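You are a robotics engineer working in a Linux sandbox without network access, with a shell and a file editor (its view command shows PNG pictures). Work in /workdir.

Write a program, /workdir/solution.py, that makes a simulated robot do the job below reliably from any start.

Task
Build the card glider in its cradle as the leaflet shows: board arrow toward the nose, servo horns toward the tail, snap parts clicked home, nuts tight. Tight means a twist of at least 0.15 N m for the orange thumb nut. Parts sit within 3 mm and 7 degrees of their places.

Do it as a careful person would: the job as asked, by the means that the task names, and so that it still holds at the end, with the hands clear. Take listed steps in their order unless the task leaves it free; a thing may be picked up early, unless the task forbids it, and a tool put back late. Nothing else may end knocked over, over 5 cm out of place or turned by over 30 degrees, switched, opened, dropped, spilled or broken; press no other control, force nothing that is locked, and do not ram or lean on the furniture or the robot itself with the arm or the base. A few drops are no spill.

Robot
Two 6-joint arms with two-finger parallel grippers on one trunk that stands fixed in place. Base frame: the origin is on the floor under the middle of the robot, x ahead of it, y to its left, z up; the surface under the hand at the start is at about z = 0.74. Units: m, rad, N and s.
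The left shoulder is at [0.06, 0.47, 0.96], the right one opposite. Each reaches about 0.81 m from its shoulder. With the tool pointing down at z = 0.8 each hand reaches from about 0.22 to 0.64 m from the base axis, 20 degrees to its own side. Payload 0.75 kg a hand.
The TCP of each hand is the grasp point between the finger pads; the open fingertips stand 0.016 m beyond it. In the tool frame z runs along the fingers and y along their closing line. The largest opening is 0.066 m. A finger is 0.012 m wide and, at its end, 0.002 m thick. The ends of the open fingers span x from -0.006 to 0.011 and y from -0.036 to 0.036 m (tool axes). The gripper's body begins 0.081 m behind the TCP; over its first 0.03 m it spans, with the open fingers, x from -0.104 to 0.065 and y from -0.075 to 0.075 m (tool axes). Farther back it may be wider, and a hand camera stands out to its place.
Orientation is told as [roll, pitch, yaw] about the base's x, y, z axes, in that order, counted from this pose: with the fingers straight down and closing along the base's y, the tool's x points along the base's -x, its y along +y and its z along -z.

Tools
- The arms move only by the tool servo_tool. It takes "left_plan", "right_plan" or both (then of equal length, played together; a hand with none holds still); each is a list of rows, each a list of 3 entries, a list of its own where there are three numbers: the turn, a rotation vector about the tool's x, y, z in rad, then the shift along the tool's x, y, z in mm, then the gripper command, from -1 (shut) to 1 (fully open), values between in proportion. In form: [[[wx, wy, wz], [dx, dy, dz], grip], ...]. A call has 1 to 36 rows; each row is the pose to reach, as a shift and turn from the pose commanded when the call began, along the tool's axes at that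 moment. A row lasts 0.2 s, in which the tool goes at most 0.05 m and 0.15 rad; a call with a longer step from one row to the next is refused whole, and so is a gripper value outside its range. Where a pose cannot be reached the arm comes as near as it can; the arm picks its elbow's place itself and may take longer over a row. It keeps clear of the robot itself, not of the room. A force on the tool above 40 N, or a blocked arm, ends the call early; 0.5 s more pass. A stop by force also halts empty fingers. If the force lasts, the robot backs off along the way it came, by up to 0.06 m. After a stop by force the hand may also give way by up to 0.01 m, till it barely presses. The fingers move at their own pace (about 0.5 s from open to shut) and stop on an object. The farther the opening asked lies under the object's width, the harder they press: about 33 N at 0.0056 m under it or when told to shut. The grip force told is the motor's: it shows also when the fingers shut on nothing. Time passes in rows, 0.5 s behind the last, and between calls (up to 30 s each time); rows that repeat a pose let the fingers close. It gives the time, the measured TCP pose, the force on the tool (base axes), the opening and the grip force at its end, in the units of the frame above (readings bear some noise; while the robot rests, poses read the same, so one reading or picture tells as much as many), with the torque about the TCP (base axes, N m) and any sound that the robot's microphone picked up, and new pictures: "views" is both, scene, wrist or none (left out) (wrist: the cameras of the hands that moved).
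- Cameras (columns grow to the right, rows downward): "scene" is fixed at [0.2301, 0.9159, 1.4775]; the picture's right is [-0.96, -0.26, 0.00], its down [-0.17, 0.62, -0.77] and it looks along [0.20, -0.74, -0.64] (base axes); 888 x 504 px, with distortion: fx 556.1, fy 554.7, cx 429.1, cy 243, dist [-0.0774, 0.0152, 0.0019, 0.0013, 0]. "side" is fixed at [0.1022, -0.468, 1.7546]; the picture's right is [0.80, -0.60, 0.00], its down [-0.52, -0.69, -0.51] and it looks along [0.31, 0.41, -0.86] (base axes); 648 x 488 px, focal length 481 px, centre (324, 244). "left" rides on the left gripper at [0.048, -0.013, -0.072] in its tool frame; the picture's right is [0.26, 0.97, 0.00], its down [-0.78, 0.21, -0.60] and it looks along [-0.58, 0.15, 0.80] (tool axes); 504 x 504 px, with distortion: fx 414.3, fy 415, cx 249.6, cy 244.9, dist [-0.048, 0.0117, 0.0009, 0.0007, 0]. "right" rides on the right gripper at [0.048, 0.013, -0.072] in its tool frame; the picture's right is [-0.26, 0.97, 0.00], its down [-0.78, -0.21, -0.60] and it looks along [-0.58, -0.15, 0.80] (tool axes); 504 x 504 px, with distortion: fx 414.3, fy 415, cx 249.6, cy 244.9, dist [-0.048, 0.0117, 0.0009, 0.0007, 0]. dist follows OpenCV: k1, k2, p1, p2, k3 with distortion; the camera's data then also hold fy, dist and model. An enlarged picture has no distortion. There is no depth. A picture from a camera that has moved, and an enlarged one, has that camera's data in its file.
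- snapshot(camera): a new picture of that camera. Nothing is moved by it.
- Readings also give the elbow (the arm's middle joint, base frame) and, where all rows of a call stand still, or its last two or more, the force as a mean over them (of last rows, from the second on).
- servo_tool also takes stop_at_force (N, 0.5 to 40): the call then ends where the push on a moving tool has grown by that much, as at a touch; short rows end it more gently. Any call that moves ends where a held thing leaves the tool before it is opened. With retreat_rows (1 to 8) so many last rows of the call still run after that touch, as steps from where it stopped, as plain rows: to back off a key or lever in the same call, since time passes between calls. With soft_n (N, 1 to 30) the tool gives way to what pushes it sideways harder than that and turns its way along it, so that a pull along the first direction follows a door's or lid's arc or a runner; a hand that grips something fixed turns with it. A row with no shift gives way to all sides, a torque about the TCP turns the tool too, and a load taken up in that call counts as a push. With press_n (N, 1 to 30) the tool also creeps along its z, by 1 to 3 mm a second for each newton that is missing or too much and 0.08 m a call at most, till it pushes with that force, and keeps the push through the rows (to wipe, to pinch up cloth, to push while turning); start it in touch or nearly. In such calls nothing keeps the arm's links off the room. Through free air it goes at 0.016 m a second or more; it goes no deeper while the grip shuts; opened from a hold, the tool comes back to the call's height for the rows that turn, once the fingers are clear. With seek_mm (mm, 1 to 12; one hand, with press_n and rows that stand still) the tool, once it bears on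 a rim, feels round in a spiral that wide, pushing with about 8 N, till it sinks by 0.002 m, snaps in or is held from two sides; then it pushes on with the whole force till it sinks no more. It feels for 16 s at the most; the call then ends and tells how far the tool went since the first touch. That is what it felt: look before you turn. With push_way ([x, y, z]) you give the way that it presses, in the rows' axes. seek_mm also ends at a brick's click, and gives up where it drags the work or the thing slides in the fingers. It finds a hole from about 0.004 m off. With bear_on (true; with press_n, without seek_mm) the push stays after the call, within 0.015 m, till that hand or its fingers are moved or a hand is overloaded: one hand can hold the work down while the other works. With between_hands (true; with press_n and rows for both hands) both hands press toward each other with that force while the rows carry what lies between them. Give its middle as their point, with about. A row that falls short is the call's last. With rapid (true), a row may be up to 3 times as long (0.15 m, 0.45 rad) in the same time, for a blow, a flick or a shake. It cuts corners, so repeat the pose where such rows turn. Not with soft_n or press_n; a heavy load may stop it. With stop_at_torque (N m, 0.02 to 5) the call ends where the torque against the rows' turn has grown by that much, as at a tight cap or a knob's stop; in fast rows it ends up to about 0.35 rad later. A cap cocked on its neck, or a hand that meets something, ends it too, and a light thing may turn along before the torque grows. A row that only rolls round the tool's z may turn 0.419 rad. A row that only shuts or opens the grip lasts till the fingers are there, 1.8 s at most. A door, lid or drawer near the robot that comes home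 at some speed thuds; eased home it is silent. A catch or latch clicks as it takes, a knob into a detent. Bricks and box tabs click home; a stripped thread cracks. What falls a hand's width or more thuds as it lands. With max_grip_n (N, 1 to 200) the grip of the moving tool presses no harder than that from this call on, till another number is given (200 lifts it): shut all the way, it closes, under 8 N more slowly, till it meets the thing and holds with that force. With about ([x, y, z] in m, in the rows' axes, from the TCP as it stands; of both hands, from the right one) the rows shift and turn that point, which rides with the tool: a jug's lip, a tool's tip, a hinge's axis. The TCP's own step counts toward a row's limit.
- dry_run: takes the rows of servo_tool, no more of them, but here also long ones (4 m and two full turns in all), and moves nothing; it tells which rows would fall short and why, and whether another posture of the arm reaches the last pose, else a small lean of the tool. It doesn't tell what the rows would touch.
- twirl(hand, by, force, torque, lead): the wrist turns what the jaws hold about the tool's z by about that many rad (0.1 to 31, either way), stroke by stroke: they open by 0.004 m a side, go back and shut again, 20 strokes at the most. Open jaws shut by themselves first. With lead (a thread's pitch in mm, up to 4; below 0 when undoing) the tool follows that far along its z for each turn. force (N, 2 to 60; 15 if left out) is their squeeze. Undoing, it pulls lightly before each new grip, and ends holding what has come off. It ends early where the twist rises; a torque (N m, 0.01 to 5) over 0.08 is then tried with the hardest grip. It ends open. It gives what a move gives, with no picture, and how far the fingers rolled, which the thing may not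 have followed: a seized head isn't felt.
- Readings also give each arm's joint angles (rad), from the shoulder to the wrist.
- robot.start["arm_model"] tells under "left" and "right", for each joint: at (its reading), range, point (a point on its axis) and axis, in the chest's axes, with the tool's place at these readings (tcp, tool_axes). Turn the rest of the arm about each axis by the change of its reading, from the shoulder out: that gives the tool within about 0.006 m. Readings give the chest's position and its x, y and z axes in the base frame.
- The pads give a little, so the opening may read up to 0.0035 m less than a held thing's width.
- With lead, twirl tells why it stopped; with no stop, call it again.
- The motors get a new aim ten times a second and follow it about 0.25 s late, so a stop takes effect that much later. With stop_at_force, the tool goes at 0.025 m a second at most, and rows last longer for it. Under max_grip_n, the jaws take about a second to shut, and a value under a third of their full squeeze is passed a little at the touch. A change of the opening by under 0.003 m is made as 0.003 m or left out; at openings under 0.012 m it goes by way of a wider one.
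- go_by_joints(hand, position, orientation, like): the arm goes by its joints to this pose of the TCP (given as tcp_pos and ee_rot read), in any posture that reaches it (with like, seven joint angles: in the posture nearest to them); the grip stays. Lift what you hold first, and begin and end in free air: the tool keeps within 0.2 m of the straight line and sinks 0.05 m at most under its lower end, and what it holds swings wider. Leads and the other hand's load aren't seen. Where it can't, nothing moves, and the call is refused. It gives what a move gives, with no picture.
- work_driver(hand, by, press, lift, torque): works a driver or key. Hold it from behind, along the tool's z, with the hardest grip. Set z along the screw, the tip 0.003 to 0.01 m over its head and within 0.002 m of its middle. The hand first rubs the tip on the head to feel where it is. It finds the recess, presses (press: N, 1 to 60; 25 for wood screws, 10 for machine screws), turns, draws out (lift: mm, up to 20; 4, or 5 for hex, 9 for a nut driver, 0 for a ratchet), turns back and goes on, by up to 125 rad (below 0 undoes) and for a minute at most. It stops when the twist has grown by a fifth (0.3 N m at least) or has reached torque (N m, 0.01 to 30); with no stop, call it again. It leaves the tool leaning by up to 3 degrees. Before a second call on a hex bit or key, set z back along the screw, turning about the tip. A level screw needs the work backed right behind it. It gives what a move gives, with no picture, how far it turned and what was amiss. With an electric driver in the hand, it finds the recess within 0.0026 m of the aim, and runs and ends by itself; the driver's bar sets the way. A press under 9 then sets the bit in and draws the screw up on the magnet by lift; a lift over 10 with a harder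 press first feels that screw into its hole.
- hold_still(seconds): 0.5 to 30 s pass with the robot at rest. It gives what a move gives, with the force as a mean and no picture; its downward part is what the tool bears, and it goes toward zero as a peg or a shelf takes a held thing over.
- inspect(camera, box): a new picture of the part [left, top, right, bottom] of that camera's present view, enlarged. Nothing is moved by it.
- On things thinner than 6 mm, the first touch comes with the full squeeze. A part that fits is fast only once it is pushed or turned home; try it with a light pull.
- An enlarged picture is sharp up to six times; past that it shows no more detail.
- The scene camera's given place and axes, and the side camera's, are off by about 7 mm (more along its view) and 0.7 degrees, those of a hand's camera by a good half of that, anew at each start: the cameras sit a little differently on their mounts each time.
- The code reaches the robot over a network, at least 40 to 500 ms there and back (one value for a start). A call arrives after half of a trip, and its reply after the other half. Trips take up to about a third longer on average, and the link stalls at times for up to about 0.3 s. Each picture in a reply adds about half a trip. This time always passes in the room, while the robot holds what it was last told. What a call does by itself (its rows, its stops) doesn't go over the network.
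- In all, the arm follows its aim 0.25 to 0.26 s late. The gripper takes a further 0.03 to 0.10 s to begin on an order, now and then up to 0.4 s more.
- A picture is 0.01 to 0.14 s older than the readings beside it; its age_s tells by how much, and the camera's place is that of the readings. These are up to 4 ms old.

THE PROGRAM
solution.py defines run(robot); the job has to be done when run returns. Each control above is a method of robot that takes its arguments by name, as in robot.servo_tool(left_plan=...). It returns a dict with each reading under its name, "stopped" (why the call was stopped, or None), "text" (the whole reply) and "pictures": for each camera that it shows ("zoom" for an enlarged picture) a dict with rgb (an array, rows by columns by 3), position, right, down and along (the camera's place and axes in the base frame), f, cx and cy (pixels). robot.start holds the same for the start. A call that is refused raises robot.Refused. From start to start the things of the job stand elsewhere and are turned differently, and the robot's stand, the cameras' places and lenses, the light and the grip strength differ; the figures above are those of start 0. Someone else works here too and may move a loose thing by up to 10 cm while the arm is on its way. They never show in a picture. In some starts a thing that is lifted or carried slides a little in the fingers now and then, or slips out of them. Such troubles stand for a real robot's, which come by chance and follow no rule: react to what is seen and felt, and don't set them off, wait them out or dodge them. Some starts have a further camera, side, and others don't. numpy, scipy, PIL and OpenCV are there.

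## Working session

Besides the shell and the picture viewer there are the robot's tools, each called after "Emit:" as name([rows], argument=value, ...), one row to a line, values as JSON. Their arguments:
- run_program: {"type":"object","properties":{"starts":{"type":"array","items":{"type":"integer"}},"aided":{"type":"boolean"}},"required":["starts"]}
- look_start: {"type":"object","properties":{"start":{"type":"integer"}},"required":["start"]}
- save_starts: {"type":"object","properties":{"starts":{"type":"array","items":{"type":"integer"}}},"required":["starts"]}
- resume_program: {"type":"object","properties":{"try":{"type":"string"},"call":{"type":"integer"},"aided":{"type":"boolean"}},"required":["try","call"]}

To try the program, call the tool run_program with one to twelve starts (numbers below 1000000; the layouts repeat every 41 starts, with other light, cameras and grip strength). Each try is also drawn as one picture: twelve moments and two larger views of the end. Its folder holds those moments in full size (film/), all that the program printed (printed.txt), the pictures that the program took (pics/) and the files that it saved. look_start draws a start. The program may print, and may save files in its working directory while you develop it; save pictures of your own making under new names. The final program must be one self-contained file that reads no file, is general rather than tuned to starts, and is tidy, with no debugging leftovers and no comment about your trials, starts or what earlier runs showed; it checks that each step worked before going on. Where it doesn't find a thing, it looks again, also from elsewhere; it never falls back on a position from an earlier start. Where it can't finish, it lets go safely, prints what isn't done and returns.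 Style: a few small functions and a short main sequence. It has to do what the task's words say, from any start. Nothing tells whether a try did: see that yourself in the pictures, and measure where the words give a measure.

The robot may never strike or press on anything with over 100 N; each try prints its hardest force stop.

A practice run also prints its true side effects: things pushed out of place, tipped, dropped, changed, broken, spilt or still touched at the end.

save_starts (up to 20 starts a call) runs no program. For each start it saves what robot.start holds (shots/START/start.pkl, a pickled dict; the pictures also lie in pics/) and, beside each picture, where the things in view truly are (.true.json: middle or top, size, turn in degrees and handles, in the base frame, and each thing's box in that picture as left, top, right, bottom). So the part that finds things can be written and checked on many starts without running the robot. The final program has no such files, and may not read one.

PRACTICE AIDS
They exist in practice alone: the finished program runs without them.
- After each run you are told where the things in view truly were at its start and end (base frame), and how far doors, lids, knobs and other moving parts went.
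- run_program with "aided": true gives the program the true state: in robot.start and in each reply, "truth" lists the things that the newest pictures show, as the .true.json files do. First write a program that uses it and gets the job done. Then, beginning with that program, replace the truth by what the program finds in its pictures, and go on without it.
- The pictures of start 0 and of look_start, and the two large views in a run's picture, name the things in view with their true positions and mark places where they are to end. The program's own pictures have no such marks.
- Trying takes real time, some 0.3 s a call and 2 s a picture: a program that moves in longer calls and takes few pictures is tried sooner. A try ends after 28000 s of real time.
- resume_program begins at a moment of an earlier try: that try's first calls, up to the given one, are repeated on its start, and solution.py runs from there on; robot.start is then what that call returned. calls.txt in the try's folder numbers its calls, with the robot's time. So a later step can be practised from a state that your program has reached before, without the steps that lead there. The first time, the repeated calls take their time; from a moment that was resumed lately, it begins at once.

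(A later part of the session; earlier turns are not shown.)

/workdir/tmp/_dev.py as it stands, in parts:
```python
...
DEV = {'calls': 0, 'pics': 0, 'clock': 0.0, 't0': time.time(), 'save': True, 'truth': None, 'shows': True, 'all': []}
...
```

```bash
cd /workdir && ls && ls src dev && cmp solution.py tmp/final_v1.py && echo same && wc -l solution.py && diff -r src tmp/src_v1 | head -300
```

```text
dev
old
ov
pics
runs
shots
solution.py
src
start0
tmp
dev:
__pycache__
ba0.py
base.py
build.py
c1.py
c2.py
c3.py
c4.py
c5.py
cam.py
drv.py
env.py
fg.py
fg2.py
fg3.py
g1.py
g2.py
g3.py
geo.py
h1.py
hooks.py
lib.py
lib2.py
m
m_7.py
m_a.py
m_b.py
m_c.py
m_j.py
m_j2.py
m_j3.py
m_k.py
m_n.py
m_n2.py
m_p.py
m_survey.py
m_t.py
mont.py
orth.py
py
st1.py
sub.py

src:
01_math.py
02_shape.py
03_kit.py
04_see.py
05_arm.py
06_bench.py
07_move.py
08_plan.py
09_work.py
10_nut.py
11_main.py
same
2064 solution.py
diff -r src/06_bench.py tmp/src_v1/06_bench.py
49c49
<     `heading_checked` whether a second view has told its front from its back, `moves` how often it was out of reach."""
---
>     `heading_checked` whether a second view has told its front from its back, `slid` how often it was drawn along."""
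53c53
<         self.heading_checked, self.moves = False, 0
---
>         self.heading_checked, self.slid = False, 0
diff -r src/07_move.py tmp/src_v1/07_move.py
43,44d42
<     if arm.joints_for(goal)[2] < JOINT_LOW[2] - 0.15:
<         raise Trouble(f'the {arm.side} arm does not reach so far')
diff -r src/08_plan.py tmp/src_v1/08_plan.py
250,299d249
< # ---------------------------------------------------------------- choosing how to bring a part within reach
< 
< STICK_GAP = 8
< 
< 
< def has_way(bench, things, points, move):
<     """Whether these points can make a move along the table and come no closer to things than is safe."""
<     rooms = [bench.room_on_table(things, points + share * move).min() for share in (0, 0.1, 0.3, 0.6, 1)]
<     return min(rooms) > min(rooms[0], 4) - 1
< 
< 
< def outlook(bench, part, spots, move):
<     """The price of taking a part to one of these spots after a move; if there is no way, nearer counts as better."""
<     here, part.where = part.where, pose(move) @ part.where
<     cost, distance = total_cost(plan(bench, part, spots)), min(norm(part.middle - arm.shoulder) for arm in bench.arms)
<     part.where = here
<     return min(cost, 40) + distance / 20
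< 
< 
< def stick_poses(bench, part, stick, move):
<     """The poses, upright or rolled, from which a stick has room to give a part this move with its tail end."""
<     things, lane = bench.things(part, stick), shift(*part.middle[:2]) @ spin(z=np.arctan2(-move[1], -move[0]))
<     behind = carry(inv(lane) @ part.where, part.shape.corners)[:, 0].max() + STICK_GAP
<     for roll in (0, 25, -25):
<         hovering = lying(stick.shape, (0, 0), 0, spin(x=roll * DEG), TABLE_Z + 4)
<         for aside in (0, 4, -4, 8, -8, 12, -12):
<             start = lane @ shift(behind - carry(hovering, stick.shape.corners)[:, 0].min(), aside) @ hovering
<             points = carry(start, stick.shape.points)
<             if all(clearance(things, points + share * move).min() > 4 for share in (0, 0.6, 1.2)):
<                 yield start
<                 break
< 
< 
< def plan_to_shove(bench, part, stick):
<     """The best move that a stick can give a part, and the stick's stations up to where the push begins."""
<     worth = partial(outlook, bench, part, free_spots(bench, part, [], 200))
<     things, points = bench.things(part, stick), carry(part.where, part.shape.points)
<     moves = [turn((0, 0, heading * DEG))[:, 0] * length for heading in range(0, 360, 15) for length in (45, 70)]
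<     offers = [(worth(move), move) for move in moves
<               if has_way(bench, things, points, move) and list(stick_poses(bench, part, stick, move))]
<     at_rest = worth(np.zeros(3))
<     for price, move in sorted(offers, key=lambda offer: offer[0])[:5]:
<         ways = [plan_to_seat(bench, stick, start, part.middle) for start in stick_poses(bench, part, stick, move)]
<         for stations in sorted(filter(None, ways), key=total_cost) if price < at_rest - 1 else ():
<             arm, end = stations[-1].arm, pose(1.2 * move) @ stations[-1].tool
<             if arm.strain(end) < np.inf and hand_room(things, end, stations[-1].opening) > 0:
<                 return move, stations
<     return None, []
< 
< 
329c279,280
<         for price, point, arm, tool in usable if has_way(bench, things, points, length * way) else ():
---
>         rooms = [bench.room_on_table(things, points + share * length * way).min() for share in (0, 0.1, 0.3, 0.6, 1)]
>         for price, point, arm, tool in usable if min(rooms) > min(rooms[0], 4) - 1 else ():
342,343c293,302
<     worth = partial(outlook, bench, part, free_spots(bench, part, [], 200))
<     best = min(slides(bench, part), key=lambda slide: slide[0] + worth(slide[1]), default=None)
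---
>     here, spots = part.where, free_spots(bench, part, [], 200)
> 
>     def outlook(slide):
>         part.where = pose(slide[1]) @ here
>         distance = min(norm(part.middle - arm.shoulder) for arm in bench.arms)
>         cost = min(total_cost(plan(bench, part, spots)), 40) + distance / 20
>         part.where = here
>         return slide[0] + cost
> 
>     best = min(slides(bench, part), key=outlook, default=None)
diff -r src/09_work.py tmp/src_v1/09_work.py
201,225d200
< def fetch(bench, part, stations):
<     """Takes a part over the next stage of its way; tells whether it is now held for its last station."""
<     take(bench, part, stations[0])
<     if len(stations) > 2:
<         set_down(bench, stations[1])
<     return len(stations) == 2
< 
< 
< def shove(bench, part, station, move):
<     """Pushes a part along the table with the end of the held stick, and puts the stick down again."""
<     arm, start = station.arm, station.where @ inv(station.arm.in_hand)
<     travel(bench, arm, shift(z=45) @ start)
<     picture = arm.look()
<     sight_cradle(bench, picture)
<     sight_held(bench, picture)
<     start, end = (pose(way) @ station.where @ inv(arm.in_hand) for way in ((0, 0, 0), move + STICK_GAP * unit(move)))
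<     close_in(arm, start)
<     arm.follow(arm.line(end), 0.12)
<     log('   shoved', apart(end, arm.tool, carry(arm.in_hand, (-84.5, 0, 0))), DEV['last'][arm.side + '_force'])  #D
<     show(arm.look(), [], [], 'shoved')  #D
<     part.where = pose(move) @ part.where
<     arm.follow(arm.line(pose((0, 0, 45) - 15 * unit(move)) @ arm.tool), 0.4)
<     put_away(bench, arm)
< 
< 
227c202,205
<     """Draws a part along the table, with shut fingertips on its top."""
---
>     """Draws a part that no hand can take along the table, with shut fingertips on its top."""
>     part.slid += 1
>     if part.slid > 4:
>         raise Trouble(f'the {part.kind} stays out of reach')
diff -r src/11_main.py tmp/src_v1/11_main.py
84,99d83
< def bring_near(bench, part):
<     """Moves a part that no hand can take: with the boom as a stick while that is free, else with the fingertips."""
<     part.moves += 1
<     if part.moves > 5:
<         raise Trouble(f'the {part.kind} stays out of reach')
<     for stick in [other for other in bench.loose if other.kind == 'boom' and other is not part]:
<         inspect(bench, stick)
<         move, stations = plan_to_shove(bench, part, stick)
<         log('SHOVE', part.kind, move, *['| %s w%d o%d c%.1f at %s' % (s.arm.side, s.grasp.width, s.opening, s.cost, s.where[:2, 3].round()) for s in stations])  #D
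<         if stations:
<             if fetch(bench, stick, stations):
<                 shove(bench, part, stations[1], move)
<             return
<     slide(bench, part)
< 
< 
105c89
<             bring_near(bench, part)
---
>             slide(bench, part)
108c92,93
<         if fetch(bench, part, stations):
---
>         take(bench, part, stations[0])
>         if len(stations) == 2:
110a96
>         set_down(bench, stations[1])
```

```bash
cd /workdir && cat dev/m_7.py && cat dev/build.py && cat src/11*
```

```text
_cp = checkpoint
def checkpoint(bench, name):
    _cp(bench, name); DEV['n'] = DEV.get('n', 0) + (name == 'trouble')
    if name == 'battery' or DEV['n'] > 2: raise KeyboardInterrupt
def slide(bench, part):
    log('NO PLAN'); raise KeyboardInterrupt
_run2 = run
def run(robot):
    try: _run2(robot)
    except KeyboardInterrupt: pass
"""usage: build.py [devmain]  -> solution.py (final when no argument)"""
import sys,glob,re
def source(dev):
    s=''.join(open(f).read() for f in sorted(glob.glob('/workdir/src/*.py')))
    if not dev: s=''.join(l for l in s.splitlines(True) if not l.rstrip().endswith('#D'))
    return s
if __name__=='__main__':
    dev=len(sys.argv)>1
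    s=source(dev)
    if dev:
        s="import os\nfor _k in ('OMP_NUM_THREADS','OPENBLAS_NUM_THREADS'): os.environ[_k]='1'\n"+s+open('/workdir/dev/hooks.py').read()
        if sys.argv[1]!='-': s+=open(sys.argv[1]).read()
    open('/workdir/solution.py','w').write(s.rstrip()+'\n'); compile(s,'solution.py','exec'); print(len(s.splitlines()),'lines')
# ---------------------------------------------------------------- the job


def search(bench, sides, enough):
    """Looks over the whole table, from one side after another, until enough() holds."""
    for side in sides:
        pictures = [picture for arm in bench.arms if not enough() for picture in survey(bench, arm, side)]
        for picture in pictures:
            if not enough():
                sight_strays(bench, picture)


def recover(bench):
    """After a mishap: lifts the working hand clear, puts down what it holds and looks around for what is lost."""
    for arm in bench.arms:
        if arm.parked:
            continue
        place = np.r_[arm.tool[:2, 3], TABLE_Z]
        if arm.held:
            arm.follow(arm.line(shift(z=25) @ arm.tool), 0.4)
            put_away(bench, arm)
        elif arm.tool[2, 3] < TABLE_Z + 110:
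            arm.grip = max(arm.grip, min(arm.opening + 10, WIDEST))
            arm.follow([way_out(bench.things(), arm, arm.joints, 45)], 0.4)
        arm.grip = WIDEST
        for side in (0, 60, -60):
            if bench.missing():
                for part in bench.loose:
                    part.score = min(part.score, 0.5 + norm(part.middle - place) / 800)
                picture = view(bench, [arm], place, 330, side)
                sight_parts(bench, picture)
                sight_strays(bench, picture)


def persist(bench, tries, action, *arguments):
    """Does an action, and starts it over after each mishap."""
    for left in reversed(range(tries)):
        try:
            if left < tries - 1:
                recover(bench)
            return action(bench, *arguments)
        except (Trouble, ValueError, bench.robot.Refused) as trouble:
            log('TROUBLE', trouble)  #D
            checkpoint(bench, 'trouble')  #D
            if not left:
                raise Trouble(str(trouble)) from trouble
            print(f'Trying again, since {trouble}.')


def make_room(bench, step):
    """Moves the loose parts away that the part of this step would overhang."""
    shade = [(shadow([step]), bench.cradle)]
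    for part in list(bench.loose):
        if part.kind != step[0] and clearance(shade, carry(part.where, part.shape.points)).min() < 12:
            inspect(bench, part)
            stations = plan(bench, part, free_spots(bench, part, [present_rest(part)], ahead=len(STEPS)))
            log('ROOM', part.kind, *['| %s w%d o%d c%.1f lean %.0f at %s' % (s.arm.side, s.grasp.width, s.opening, s.cost, np.arccos(-s.tool[2, 2]) / DEG, s.where[:2, 3].round()) for s in stations])  #D
            if stations:
                take(bench, part, stations[0])
                set_down(bench, stations[1])


def choose(bench, kind, seat):
    """A loose part of this kind, freshly looked at, and its stations on the way to the seat, if it has any."""
    def candidates():
        return [part for part in bench.loose if part.kind == kind]

    search(bench, (0, 50, -50), candidates)
    parts, in_view = candidates(), carry(bench.cradle, joined(base_of(bench, seat)).middle)
    if len(parts) > 1:
        parts.sort(key=lambda part: total_cost(plan(bench, part, (), bench.cradle @ seat, in_view)))
    for part in parts:
        inspect(bench, part)
        stations = plan_to_seat(bench, part, bench.cradle @ seat, in_view)
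        log('PLAN', kind, *['| %s w%d o%d c%.1f lean %.0f at %s' % (s.arm.side, s.grasp.width, s.opening, s.cost, np.arccos(-s.tool[2, 2]) / DEG, s.where[:2, 3].round()) for s in stations])  #D
        if stations:
            return part, stations
    if not parts:
        bench.refuted.clear()
        raise Trouble(f'no {kind} is to be seen')
    return parts[0], []


def bring_near(bench, part):
    """Moves a part that no hand can take: with the boom as a stick while that is free, else with the fingertips."""
    part.moves += 1
    if part.moves > 5:
        raise Trouble(f'the {part.kind} stays out of reach')
    for stick in [other for other in bench.loose if other.kind == 'boom' and other is not part]:
        inspect(bench, stick)
        move, stations = plan_to_shove(bench, part, stick)
        log('SHOVE', part.kind, move, *['| %s w%d o%d c%.1f at %s' % (s.arm.side, s.grasp.width, s.opening, s.cost, s.where[:2, 3].round()) for s in stations])  #D
        if stations:
            if fetch(bench, stick, stations):
                shove(bench, part, stations[1], move)
            return
    slide(bench, part)


def install(bench, kind, place):
    """Brings a part to its seat, if need be by way of the table."""
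    for _ in range(8):
        part, stations = choose(bench, kind, shift(*place))
        if not stations:
            bring_near(bench, part)
            continue
        seat = inv(bench.cradle) @ stations[-1].where
        if fetch(bench, part, stations):
            put_in(bench, stations[1], seat)
            return check_seated(bench, stations[1].arm, part, seat)
        checkpoint(bench, 'set down')  #D
    raise Trouble(f'the {kind} cannot be brought to its seat')


def do_step(bench, number):
    if len(bench.fitted) == number:
        make_room(bench, STEPS[number])
        install(bench, *STEPS[number])
    if STEPS[number][0] == 'nut':
        tighten(bench, bench.fitted[-1])
    for arm in bench.arms:
        arm.tried.clear()


def get_bearings(bench):
    bench.reset()
    find_cradle(bench, bench.arms[0])
    for arm in bench.arms:
        calibrate(bench, arm)


def get_ready(bench):
    persist(bench, 3, get_bearings)
    for arm in reversed(bench.arms):
        persist(bench, 2, survey, arm)
    persist(bench, 2, search, (45, -45), lambda: not bench.missing())
    log('LOOSE', 'missing', bench.missing(), [(p.kind, truth_error(p, DEV['all'])) for p in bench.loose if truth_error(p, DEV['all']) is not None and abs(truth_error(p, DEV['all'])).max() > 12])  #D


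def clear_hands(bench):
    for arm in bench.arms:
        if arm.held:
            put_away(bench, arm)
        park(bench, arm)


def run(robot):
    bench, done = Bench(robot), 0
    try:
        get_ready(bench)
        for number in range(len(STEPS)):
            checkpoint(bench, STEPS[number][0])  #D
            persist(bench, 10, do_step, number)
            done += 1
    except Trouble as trouble:
        print(f'Stopped: {trouble}.')
    try:
        persist(bench, 3, clear_hands)
    except Trouble as trouble:
        print(f'The hands could not be cleared: {trouble}.')
    print('Not done: ' + ', '.join(kind for kind, _ in STEPS[done:]) if done < len(STEPS) else 'The glider is built.')
```

```bash
cd /workdir && cat > dev/m_8.py <<'E'

_cp = checkpoint
def checkpoint(bench, name):
    _cp(bench, name); DEV['n'] = DEV.get('n', 0) + (name == 'trouble')
    if name == 'battery' or DEV['n'] > 3: raise KeyboardInterrupt
_run2 = run
def run(robot):
    try: _run2(robot)
    except KeyboardInterrupt: pass
E
python dev/build.py && python tmp/t27.py; awk 'length>120' solution.py; python dev/build.py dev/m_8.py; sed -n 1,60p src/11_main.py >/dev/null; grep -n "STEPS = " -A12 src/03_kit.py; sed -n 120,260p src/09_work.py
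```

```text
2140 lines
unused ['run']
2293 lines
88:STEPS = [
89-    ('board', (-4, 0, 33)), ('receiver', (-54, 0, 24.5)), ('battery', (48, 0, 24.5)), ('boom', (-170.5, 0, 29)),
90-    ('servo', (-45, 57, 32.2)), ('servo', (-45, -57, 32.2)), ('servo', (-137, 0, 32)), ('servo', (-181, 0, 32)),
91-    ('tailplane', (-230, 0, 51)), ('fin', (-230, 0, 61)), ('left wing', (18, 58, 43)), ('right wing', (18, -58, 43)),
92-    ('nut', (33, 58, 53)), ('nut', (33, -58, 53)), ('hatch', (0, 0, 48)), ('nose', (115, 0, 29))]
93-
94-
95-def shadow(steps):
96-    """The room between the parts of these steps and the table."""
97-    seated = [SHAPES[kind].corners + place for kind, place in steps]
98-    return Shape(glass=[np.vstack([corners, corners * (1, 1, 0)]) for corners in seated])
99-
100-

def close_in(arm, goal):
    """Moves the last bit along the fingers to a grasp, keeping to the line."""
    miss = np.zeros(6)
    for back in (14, 0):
        stop = goal @ shift(z=-back)
        arm.follow(arm.line(shift(z=max(-miss[2], 0)) @ stop), 0.3)
        for _ in range(6):
            miss, blocked = apart(stop, arm.tool, TIP[:3, 3]), arm.lift > 7.5
            log('   close', back, miss, DEV['last'][arm.side + '_force'])  #D
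            if blocked and miss[2] > 3.5:
                raise Trouble(f'the {arm.side} hand meets something')
            if miss[2] < (-6 if back else -2.5):
                arm.follow(arm.line(stop), 0.3)
            elif norm(miss[:2]) > 1 or not (back or blocked or miss[2] < 1.5):
                arm.trim(stop, TIP[:3, 3], 0 if back or blocked else np.clip(miss[2] - 0.5, 0, 3))
            else:
                break
        if back and norm(miss[:2]) > 4:
            raise Trouble(f'the {arm.side} hand does not get to its place')


def take(bench, part, station):
    """Picks a loose part up, looking at it twice more on the way."""
    arm, grasp, reach = station.arm, station.grasp, inv(part.where) @ station.tool
    arm.tried.append(station.tool)
    arm.grip = WIDEST
    travel(bench, arm, station.above)
    score = confirm(bench, arm.look(), part)
    arm.set_grip(station.opening)
    arm.follow(arm.line(part.where @ reach @ shift(z=-28)), 0.5)
    renew(bench, part, sight_again(bench, arm.look(), part, 4), 0.6 * score)
    close_in(arm, part.where @ reach)
    miss = gap(part.where @ reach, arm.tool)
    arm.set_grip(0, max_grip_n=200)
    log('shut', arm.opening, grasp.width, miss)  #D
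    if not grasp.width - 4.5 < arm.opening < station.span + 1.5:
        empty = arm.opening < 2
        let_go(arm, station.opening, (station.above - station.tool)[:3, 3])
        renew(bench, part, part, 0.56 * empty)
        raise Trouble(f'the fingers missed the {part.kind}')
    arm.held, arm.held_width, arm.grasp = part, arm.opening, grasp
    askew = arm.opening > grasp.width + 1.5
    arm.in_hand = inv((reach if askew else grasp.tool) @ nudge(miss * (1, 0, 1, 0, 1, 0)))
    bench.loose.remove(part)
    arm.follow([way_out(bench.things(), arm, arm.joints, 40)], 0.4)
    sight_held(bench, arm.look())
    if askew:
        raise Trouble(f'the {part.kind} is held askew')


def let_go(arm, opening, away=(0, 0, 45)):
    opening, arm.held = max(opening, arm.opening + 3 if arm.held else 0), None
    arm.set_grip(opening)
    arm.follow(arm.line(pose(away) @ arm.tool), 0.4)
    arm.grip = WIDEST


def touch_down(arm, goal):
    """Lowers the hand to a goal, or till it bears on something; gives by how much it is off."""
    arm.follow(arm.line(shift(z=7) @ goal), 0.4)
    for _ in range(16):
        off = apart(goal, arm.tool, TIP[:3, 3])
        log('   down', off, DEV['last'][arm.side + '_force'])  #D
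        if arm.lift > 7 and off[2] < 7 or off[2] < -9:
            break
        arm.trim(goal, TIP[:3, 3], 2.5)
    return off


def set_down(bench, station):
    """Lowers the held part till it bears on the table, and lets go."""
    arm, part = station.arm, station.arm.held
    travel(bench, arm, shift(z=35) @ station.where @ inv(arm.in_hand))
    off = touch_down(arm, station.where @ inv(arm.in_hand))
    arm.relax()
    part.where = fallen(part.shape, shift(*off[:2]) @ station.where)
    bench.loose.append(part)
    let_go(arm, station.opening, (station.above - station.tool)[:3, 3])


def fetch(bench, part, stations):
    """Takes a part over the next stage of its way; tells whether it is now held for its last station."""
    take(bench, part, stations[0])
    if len(stations) > 2:
        set_down(bench, stations[1])
    return len(stations) == 2


def shove(bench, part, station, move):
    """Pushes a part along the table with the end of the held stick, and puts the stick down again."""
    arm, start = station.arm, station.where @ inv(station.arm.in_hand)
    travel(bench, arm, shift(z=45) @ start)
    picture = arm.look()
    sight_cradle(bench, picture)
    sight_held(bench, picture)
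    start, end = (pose(way) @ station.where @ inv(arm.in_hand) for way in ((0, 0, 0), move + STICK_GAP * unit(move)))
    close_in(arm, start)
    arm.follow(arm.line(end), 0.12)
    log('   shoved', apart(end, arm.tool, carry(arm.in_hand, (-84.5, 0, 0))), DEV['last'][arm.side + '_force'])  #D
    show(arm.look(), [], [], 'shoved')  #D
    part.where = pose(move) @ part.where
    arm.follow(arm.line(pose((0, 0, 45) - 15 * unit(move)) @ arm.tool), 0.4)
    put_away(bench, arm)


def slide(bench, part):
    """Draws a part along the table, with shut fingertips on its top."""
    move, arm, tool, end = plan_to_slide(bench, part)
    log('SLIDE', part.kind, arm.side, carry(tool, TIP[:3, 3]) - part.middle, move, np.arccos(-tool[2, 2]) / DEG)  #D
    arm.tried.append(tool)
    arm.grip, reach = WIDEST, inv(part.where) @ tool
    travel(bench, arm, tool @ shift(z=-STAND_OFF))
    confirm(bench, arm.look(), part)
    arm.set_grip(0)
    touch_down(arm, part.where @ reach)
    pressed = shift(z=-11) @ arm.tool
    arm.follow([arm.joints_for(pressed @ nudge(share * gap(tool, end))) for share in np.linspace(0, 1, 5)], 0.15)
    log('   slid', apart(pressed, arm.tool, TIP[:3, 3]), DEV['last'][arm.side + '_force'])  #D
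    part.where = shift(*apart(pressed, arm.tool, TIP[:3, 3])[:2]) @ part.where
    arm.relax()
    let_go(arm, 0, (0, 0, 35))


def put_away(bench, arm):
    """Sets the held part down on the handiest free spot."""
    things, spots = bench.things(), np.array(free_spots(bench, arm.held, [present_rest(arm.held)]))
    tools = spots @ inv(arm.in_hand)
    prices = (efforts(arm, tools) + crowding(Relief(things).room(tools)) + brink(bench, spots)
              + norm(tools[:, :3, 3] - arm.tool[:3, 3], axis=1) / 200)
    stations = [Station(things, arm, arm.grasp, spots[i], prices[i]) for i in np.argsort(prices)[:12]]
    set_down(bench, min(stations, key=lambda station: station.cost))


# ---------------------------------------------------------------- fitting parts

# For each kind: how far above its seat it meets it, at which x of its own, whether it snaps in, and by how much
# it keeps off the fuselage's wall (along x) on its way down.
JOINS = {
    'board': (7.3, 0, True, 0), 'receiver': (6.5, 0, False, 0), 'battery': (6.5, 0, False, 0),
    'boom': (14.3, 69.5, True, -3), 'servo': (19, 0, False, 0), 'tailplane': (22, 0, False, 0), 'fin': (12, 0, True, 0),
```

Emit:
run_program(starts=[7,48,89], aided=true)

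```text
start 7: the program ran to its end; ended at 466 s after 181 calls; force stops 0; side effects: none; picture: runs/032_start7/film.png
truly, at the start (base frame, m): glider battery middle [0.695, -0.307, 0.751], turned 47.0 degrees; glider receiver middle [0.622, 0.026, 0.75], turned -25.0 degrees; card tailplane middle [0.375, 0.331, 0.745], turned -16.0 degrees; glider servo middle [0.353, 0.159, 0.757], turned 53.0 degrees; glider servo middle [0.31, 0.189, 0.757], turned -84.0 degrees; glider servo middle [0.283, 0.078, 0.757], turned -11.0 degrees; glider servo middle [0.261, 0.325, 0.757], turned -92.0 degrees; left card wing middle [0.457, -0.188, 0.745], turned -104.0 degrees; right card wing middle [0.308, -0.118, 0.745], turned -173.0 degrees; glider control board middle [0.638, 0.171, 0.745], turned 178.0 degrees; glider tail boom middle [0.455, 0.494, 0.762], turned -91.0 degrees; card tail fin middle [0.538, 0.309, 0.75], turned -75.0 degrees; glider nose middle [0.606, -0.059, 0.752], turned 136.0 degrees; clear glider hatch middle [0.591, 0.53, 0.751], turned -66.0 degrees; orange thumb nut middle [0.472, -0.359, 0.749], turned -111.0 degrees; orange thumb nut middle [0.352, -0.011, 0.749], turned 152.0 degrees
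truly, at the end (base frame, m): glider battery middle [0.695, -0.307, 0.751], turned 47.0 degrees; glider receiver middle [0.46, 0.114, 0.775], turned -90.0 degrees; card tailplane middle [0.375, 0.331, 0.745], turned -16.0 degrees; glider servo middle [0.353, 0.159, 0.757], turned 53.0 degrees; glider servo middle [0.31, 0.189, 0.757], turned -84.0 degrees; glider servo middle [0.283, 0.078, 0.757], turned -11.0 degrees; glider servo middle [0.261, 0.325, 0.757], turned -92.0 degrees; left card wing middle [0.457, -0.188, 0.745], turned -104.0 degrees; right card wing middle [0.308, -0.118, 0.745], turned -173.0 degrees; glider control board middle [0.46, 0.064, 0.779], turned -89.0 degrees; glider tail boom middle [0.61, 0.151, 0.762], turned 121.0 degrees; card tail fin middle [0.538, 0.309, 0.75], turned -75.0 degrees; glider nose middle [0.606, -0.059, 0.752], turned 136.0 degrees; clear glider hatch middle [0.591, 0.53, 0.751], turned -66.0 degrees; orange thumb nut middle [0.472, -0.359, 0.749], turned -111.0 degrees; orange thumb nut middle [0.352, -0.011, 0.749], turned 152.0 degrees

start 48: the program ran to its end; ended at 436 s after 185 calls; force stops 0; side effects: none; picture: runs/032_start48/film.png
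truly, at the start (base frame, m): glider battery middle [0.695, -0.307, 0.751], turned 47.0 degrees; glider receiver middle [0.622, 0.026, 0.75], turned -25.0 degrees; card tailplane middle [0.375, 0.331, 0.745], turned -16.0 degrees; glider servo middle [0.353, 0.159, 0.757], turned 53.0 degrees; glider servo middle [0.31, 0.189, 0.757], turned -84.0 degrees; glider servo middle [0.283, 0.078, 0.757], turned -11.0 degrees; glider servo middle [0.261, 0.325, 0.757], turned -92.0 degrees; left card wing middle [0.457, -0.188, 0.745], turned -104.0 degrees; right card wing middle [0.309, -0.118, 0.745], turned -173.0 degrees; glider control board middle [0.638, 0.171, 0.745], turned 178.0 degrees; glider tail boom middle [0.455, 0.494, 0.762], turned -91.0 degrees; card tail fin middle [0.538, 0.309, 0.75], turned -75.0 degrees; glider nose middle [0.606, -0.059, 0.752], turned 136.0 degrees; clear glider hatch middle [0.591, 0.53, 0.751], turned -66.0 degrees; orange thumb nut middle [0.472, -0.359, 0.749], turned -111.0 degrees; orange thumb nut middle [0.352, -0.011, 0.749], turned 152.0 degrees
truly, at the end (base frame, m): glider battery middle [0.695, -0.307, 0.751], turned 47.0 degrees; glider receiver middle [0.46, 0.115, 0.775], turned -90.0 degrees; card tailplane middle [0.375, 0.331, 0.745], turned -16.0 degrees; glider servo middle [0.353, 0.159, 0.757], turned 53.0 degrees; glider servo middle [0.31, 0.189, 0.757], turned -84.0 degrees; glider servo middle [0.283, 0.078, 0.757], turned -11.0 degrees; glider servo middle [0.261, 0.325, 0.757], turned -92.0 degrees; left card wing middle [0.457, -0.188, 0.745], turned -104.0 degrees; right card wing middle [0.309, -0.118, 0.745], turned -173.0 degrees; glider control board middle [0.46, 0.064, 0.779], turned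 -89.0 degrees; glider tail boom middle [0.611, 0.149, 0.762], turned 121.0 degrees; card tail fin middle [0.538, 0.309, 0.75], turned -75.0 degrees; glider nose middle [0.529, -0.106, 0.752], turned 147.0 degrees; clear glider hatch middle [0.591, 0.53, 0.751], turned -66.0 degrees; orange thumb nut middle [0.472, -0.359, 0.749], turned -111.0 degrees; orange thumb nut middle [0.352, -0.011, 0.749], turned 152.0 degrees

start 89: the program ran to its end; ended at 438 s after 190 calls; force stops 0; side effects: none; picture: runs/032_start89/film.png
truly, at the start (base frame, m): glider battery middle [0.695, -0.307, 0.751], turned 47.0 degrees; glider receiver middle [0.622, 0.026, 0.75], turned -25.0 degrees; card tailplane middle [0.375, 0.331, 0.745], turned -16.0 degrees; glider servo middle [0.353, 0.159, 0.757], turned 53.0 degrees; glider servo middle [0.31, 0.189, 0.757], turned -84.0 degrees; glider servo middle [0.283, 0.078, 0.757], turned -11.0 degrees; glider servo middle [0.261, 0.325, 0.757], turned -92.0 degrees; left card wing middle [0.457, -0.188, 0.745], turned -104.0 degrees; right card wing middle [0.308, -0.118, 0.745], turned -173.0 degrees; glider control board middle [0.638, 0.171, 0.745], turned 178.0 degrees; glider tail boom middle [0.455, 0.494, 0.762], turned -91.0 degrees; card tail fin middle [0.538, 0.309, 0.75], turned -75.0 degrees; glider nose middle [0.606, -0.059, 0.752], turned 136.0 degrees; clear glider hatch middle [0.591, 0.53, 0.751], turned -66.0 degrees; orange thumb nut middle [0.472, -0.359, 0.749], turned -111.0 degrees; orange thumb nut middle [0.352, -0.011, 0.749], turned 152.0 degrees
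truly, at the end (base frame, m): glider battery middle [0.695, -0.307, 0.751], turned 47.0 degrees; glider receiver middle [0.459, 0.115, 0.775], turned -90.0 degrees; card tailplane middle [0.375, 0.331, 0.745], turned -16.0 degrees; glider servo middle [0.353, 0.159, 0.757], turned 53.0 degrees; glider servo middle [0.31, 0.189, 0.757], turned -84.0 degrees; glider servo middle [0.283, 0.078, 0.757], turned -11.0 degrees; glider servo middle [0.261, 0.325, 0.757], turned -92.0 degrees; left card wing middle [0.457, -0.188, 0.745], turned -104.0 degrees; right card wing middle [0.308, -0.118, 0.745], turned -173.0 degrees; glider control board middle [0.46, 0.064, 0.779], turned -89.0 degrees; glider tail boom middle [0.609, 0.151, 0.762], turned 121.0 degrees; card tail fin middle [0.538, 0.309, 0.75], turned -75.0 degrees; glider nose middle [0.606, -0.062, 0.752], turned 134.0 degrees; clear glider hatch middle [0.591, 0.53, 0.751], turned -66.0 degrees; orange thumb nut middle [0.352, -0.011, 0.749], turned 152.0 degrees; glider hull middle [0.46, 0.06, 0.784], turned -90.0 degrees
```

```bash
cd /workdir; for s in 7 48 89; do echo "== $s"; cat runs/032_start$s/printed.txt | head -20; grep -E "PLAN|SHOVE|shoved|TROUBLE|SLIDE|ROOM" runs/032_start$s/log.txt | cut -c1-220; ls runs/032_start$s/ov | grep -i shov; done
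```

```text
== 7
  55 p022   163s PLAN board | left w40 o66 c6.7 lean 30 at [640. 160.] | left w40 o54 c1.5 lean 30 at [459.  56.]
  92 p029   249s PLAN receiver
  95 p030   265s SHOVE receiver [ -0. -45.   0.] | left w28 o42 c0.0 at [462. 486.] | left w28 o42 c2.5 at [636. 126.]
 115 p034   321s    shoved [-0.88 -0.31 0.93 | 0.06 0.19 -0.18] [-19.0, 12.7, 2.7]
 128 p036   344s PLAN receiver | right w20 o41 c9.5 lean 40 at [621. -29.] | right w20 o34 c2.9 lean 37 at [270. -20.] | left w34 o48 c0.0 lean 0 at [270. -20.] | left w34 o48 c0.1 lean 0 at [459. 106.]
 151 p040   399s PLAN receiver | left w34 o48 c0.0 lean 3 at [271. -20.] | left w34 o48 c0.1 lean 0 at [459. 106.]
p035_shoved.jpg
== 48
  55 p022   155s PLAN board | left w40 o66 c6.6 lean 31 at [640. 160.] | left w40 o54 c1.5 lean 30 at [459.  56.]
  94 p029   238s PLAN receiver
  97 p030   253s SHOVE receiver [ -0. -45.   0.] | left w28 o42 c0.0 at [461. 486.] | left w28 o42 c2.5 at [636. 127.]
 118 p034   306s    shoved [-0.03 0.19 0.29 | 0.26 0.02 -0.08] [-19.0, 12.5, 3.5]
 132 p036   328s PLAN receiver | right w20 o41 c9.5 lean 47 at [622. -28.] | right w20 o23 c3.8 lean 45 at [270.  20.] | left w34 o48 c0.0 lean 0 at [270.  20.] | left w34 o48 c0.1 lean 0 at [459. 106.]
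 160 p040   388s PLAN receiver | left w34 o48 c0.0 lean 3 at [269.  22.] | left w34 o48 c0.1 lean 0 at [460. 106.]
p035_shoved.jpg
== 89
  55 p022   149s PLAN board | left w40 o66 c6.6 lean 31 at [640. 160.] | left w40 o54 c1.5 lean 30 at [459.  56.]
  98 p029   237s PLAN receiver
 101 p030   251s SHOVE receiver [ -0. -45.   0.] | left w28 o42 c0.1 at [461. 486.] | left w28 o42 c2.5 at [636. 127.]
 118 p034   300s    shoved [-0.48 0.50 0.70 | 0.13 -0.04 -0.24] [-19.8, 12.3, 3.6]
 131 p036   320s PLAN receiver | right w20 o41 c9.5 lean 39 at [622. -28.] | right w20 o29 c3.3 lean 38 at [270.  20.] | left w34 o48 c0.0 lean 0 at [270.  20.] | left w34 o48 c0.1 lean 0 at [459. 106.]
 164 p040   388s PLAN receiver | left w34 o48 c0.0 lean 4 at [270.  24.] | left w34 o48 c0.1 lean 0 at [459. 106.]
p035_shoved.jpg
```

View /workdir/runs/032_start48/film.png

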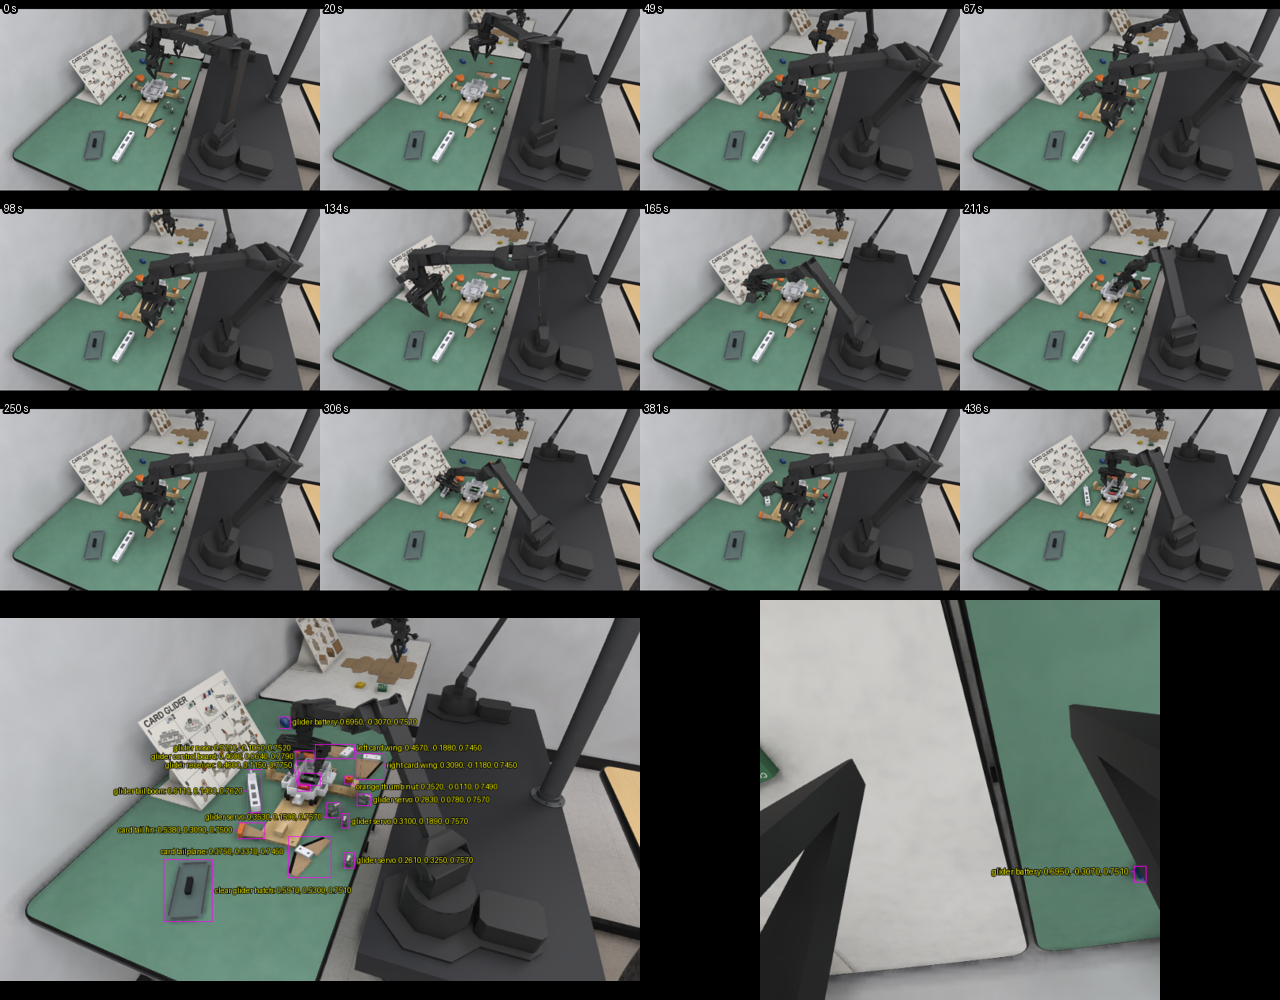

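```bash
cd /workdir && sed -n 1,140p dev/hooks.py; ls runs/032_start48/rec | head -60; dev/m 3 500 runs/032_start7/ov/p035_shoved.jpg runs/032_start48/ov/p035_shoved.jpg runs/032_start89/ov/p035_shoved.jpg
```

```text
# ---- dev hooks
import pickle, time, copy, sys, os
from PIL import Image
np.set_printoptions(linewidth=220, suppress=True, precision=2)
DEV = {'calls': 0, 'pics': 0, 'clock': 0.0, 't0': time.time(), 'save': True, 'truth': None, 'shows': True, 'all': []}
def fmt(x):
    if isinstance(x, np.ndarray) and x.shape == (6,): return '[%.2f %.2f %.2f | %.2f %.2f %.2f]' % tuple(np.r_[x[:3], x[3:] / DEG])
    if isinstance(x, (float, np.floating)): return '%.2f' % x
    return str(x)
def log(*a): print('%4d p%03d %5.0fs' % (DEV['calls'], DEV['pics'] - 1, DEV['clock']), *map(fmt, a), flush=True, file=LOG)
LOG = open('log.txt', 'a') if '/runs/' in os.getcwd() else sys.stdout
def overlay(picture, scene, others, k=2):
    im = cv2.resize(picture.rgb, None, fx=k, fy=k, interpolation=cv2.INTER_CUBIC)
    for i, (sh, w) in enumerate(scene):
        e = Edges(picture, sh, w, scene[:i] + scene[i + 1:] + [o for o in others if not any(o[0] is s[0] and norm(o[1][:3, 3] - s[1][:3, 3]) < 12 for s in scene)], 4)
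        for u in e.at: cv2.circle(im, tuple(int(x) for x in np.round(((u + 0.5) * k - 0.5) * 8)), 8, [(255, 0, 0), (255, 255, 0), (0, 255, 255), (255, 0, 255)][i % 4], -1, cv2.LINE_AA, 3)
    return Image.fromarray(im).rotate(180)
def show(picture, scene, others, tag):
    if DEV['shows']:
        os.makedirs('ov', exist_ok=True); overlay(picture, scene, others).save('ov/p%03d_%s.jpg' % (picture.number, tag.replace(' ', '_')), quality=85)
_pinit = Picture.__init__
def _pic(self, data, arm):
    _pinit(self, data, arm); self.rgb = np.asarray(data['rgb'], np.uint8); self.number = DEV['pics']; DEV['pics'] += 1
    if DEV['save']:
        os.makedirs('rec', exist_ok=True)
        d = dict(data); d['rgb'] = cv2.imencode('.png', self.rgb)[1]
        pickle.dump({'data': d, 'side': arm.side, 'state': dump_state(DEV['bench'])}, open('rec/p%03d.pkl' % self.number, 'wb'))
Picture.__init__ = _pic
class Spy:
    def __init__(s, robot): s.r = robot; s.start = robot.start; s.Refused = robot.Refused
    def __getattr__(s, name):
        def call(**kw):
            r = getattr(s.r, name)(**kw); DEV['calls'] += 1; DEV['clock'] = r.get('clock', DEV['clock']); DEV['last'] = r
            if r.get('truth'): DEV['truth'] = r['truth']; DEV['all'] = [t for t in DEV['all'] if not any(t['name'] == o['name'] and norm(np.subtract(t['centre'], o['centre'])) < 0.01 for o in r['truth'])] + r['truth']
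            extra = [l for l in r['text'].split('\n') if l and not l.startswith(('clock', 'left_', 'right_', 'chest', 'pictures', 'truth', 'stops so far', 'taken')) and 'joints allow a turn' not in l]
            if extra or r.get('stopped'): log('   >>', name, r.get('stopped'), ' / '.join(l for l in extra if l != r.get('stopped'))[:400])
            return r
        return call
def dump_part(p): return None if p is None else {k: v for k, v in p.__dict__.items() if k != 'shape'}
def load_part(d):
    if d is None: return None
    p = Part.__new__(Part); p.heading_checked = False; p.moves = 0; p.__dict__.update(d); p.shape = SHAPES[p.kind]; return p
def dump_state(b):
    return copy.deepcopy({'cal': b.calibration.__dict__, 'loose': [dump_part(p) for p in b.loose], 'fitted': [dump_part(p) for p in b.fitted],
            'rest': {k: v for k, v in b.__dict__.items() if k not in ('robot', 'calibration', 'arms', 'loose', 'fitted')},
            'arms': [{k: (dump_part(v) if k == 'held' else v) for k, v in a.__dict__.items() if k not in ('robot', 'calibration', 'grasp')} | {'grasp': a.grasp and a.grasp.__dict__} for a in b.arms],
            'dev': {k: DEV[k] for k in ('calls', 'pics', 'truth')}})
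def load_state(d, robot=None):
    d = copy.deepcopy(d); b = Bench.__new__(Bench); b.robot = robot; b.calibration = Calibration(); b.calibration.__dict__.update(d['cal']); b.refuted = []; b.table_seen = [np.r_[b.calibration.state[:2] + (x, y), 740.] for x in (-217, 472) for y in (-565, 668)]; b.__dict__.update(d['rest'])
    b.loose, b.fitted = [load_part(p) for p in d['loose']], [load_part(p) for p in d['fitted']]; b.arms = []
    for s in d['arms']:
        a = Arm.__new__(Arm); a.tried = []; a.halted = False; a.__dict__.update(s); a.held = load_part(a.held); a.robot = robot; g = s.get('grasp'); a.grasp = g and Grasp.__new__(Grasp); g and a.grasp.__dict__.update(g); a.calibration = b.calibration; b.arms.append(a)
    DEV.update(d['dev']); DEV['bench'] = b
    return b
def checkpoint(b, tag=''):
    os.makedirs('ck', exist_ok=True); pickle.dump(dump_state(b), open('ck/c%d.pkl' % DEV['calls'], 'wb')); log('CHECKPOINT', tag, 'real %.0f cpu %.0f' % (time.time() - DEV['t0'], time.process_time()))
_binit = Bench.__init__
def _bench(self, robot):
    _binit(self, Spy(robot)); DEV['bench'] = self; DEV['truth'] = robot.start.get('truth')
Bench.__init__ = _bench
def load_pic(f):
    d = pickle.load(open(f, 'rb')); b = load_state(d['state']); d['data']['rgb'] = cv2.imdecode(d['data']['rgb'], 1); DEV['save'] = False
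    return b, Picture(d['data'], b.arms[d['side'] == 'right'])
NAMES = {'glider control board': 'board', 'glider receiver': 'receiver', 'glider battery': 'battery', 'glider tail boom': 'boom', 'glider servo': 'servo', 'card tailplane': 'tailplane', 'card tail fin': 'fin', 'left card wing': 'left wing', 'right card wing': 'right wing', 'orange thumb nut': 'nut', 'clear glider hatch': 'hatch', 'glider nose': 'nose'}
def truth_error(p, truth):
    ts = [t for t in truth if NAMES.get(t['name']) == p.kind]
    if not ts: return None
    t = min(ts, key=lambda t: norm(1000 * np.array(t['centre']) - p.middle)); m = 360 / SYMMETRY.get(p.kind, 1)
    return np.r_[p.middle - 1000 * np.array(t['centre']), (np.arctan2(p.where[1, 0], p.where[0, 0]) / DEG - t['yaw'] + m / 2) % m - m / 2, np.arccos(np.clip(p.where[2, 2], -1, 1)) / DEG - t['tilt']]

_play = Arm.play
TRACE = open('trace.pkl', 'ab') if '/runs/' in os.getcwd() else None
def _traced(self, aims, views='none', **options):
    before, was = self.joints, self.aim; r = _play(self, aims, views, **options)
    if TRACE: pickle.dump({'call': DEV['calls'], 'side': self.side, 'was': was, 'aims': np.array(aims), 'before': before, 'joints': self.joints, 'q': r[self.side + '_joint angles'], 'F': r[self.side + '_force'], 'T': r[self.side + '_ft_torque'], 'clock': r['clock'], 'opt': options, 'w': self.opening, 'tag': DEV.get('tag')}, TRACE); TRACE.flush()
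    return r
Arm.play = _traced
def load_trace(run):
    out = []; f = open(f'/workdir/runs/{run}/trace.pkl', 'rb')
    while True:
        try: out.append(pickle.load(f))
        except EOFError: return out
def resume(robot, run, call):
    return load_state(pickle.load(open(f'/workdir/runs/{run}/ck/c{call}.pkl', 'rb')), Spy(robot))

_run = run
def run(robot):
    import traceback
    try: _run(robot)
    except Exception: log(traceback.format_exc()); print('CRASH')
    checkpoint(DEV['bench'], 'end')
p000.pkl
p001.pkl
p002.pkl
p003.pkl
p004.pkl
p005.pkl
p006.pkl
p007.pkl
p008.pkl
p009.pkl
p010.pkl
p011.pkl
p012.pkl
p013.pkl
p014.pkl
p015.pkl
p016.pkl
p017.pkl
p018.pkl
p019.pkl
p020.pkl
p021.pkl
p022.pkl
p023.pkl
p024.pkl
p025.pkl
p026.pkl
p027.pkl
p028.pkl
p029.pkl
p030.pkl
p031.pkl
p032.pkl
p033.pkl
p034.pkl
p035.pkl
p036.pkl
p037.pkl
p038.pkl
p039.pkl
p040.pkl
p041.pkl
p042.pkl
p043.pkl
p044.pkl
p045.pkl
p046.pkl
```

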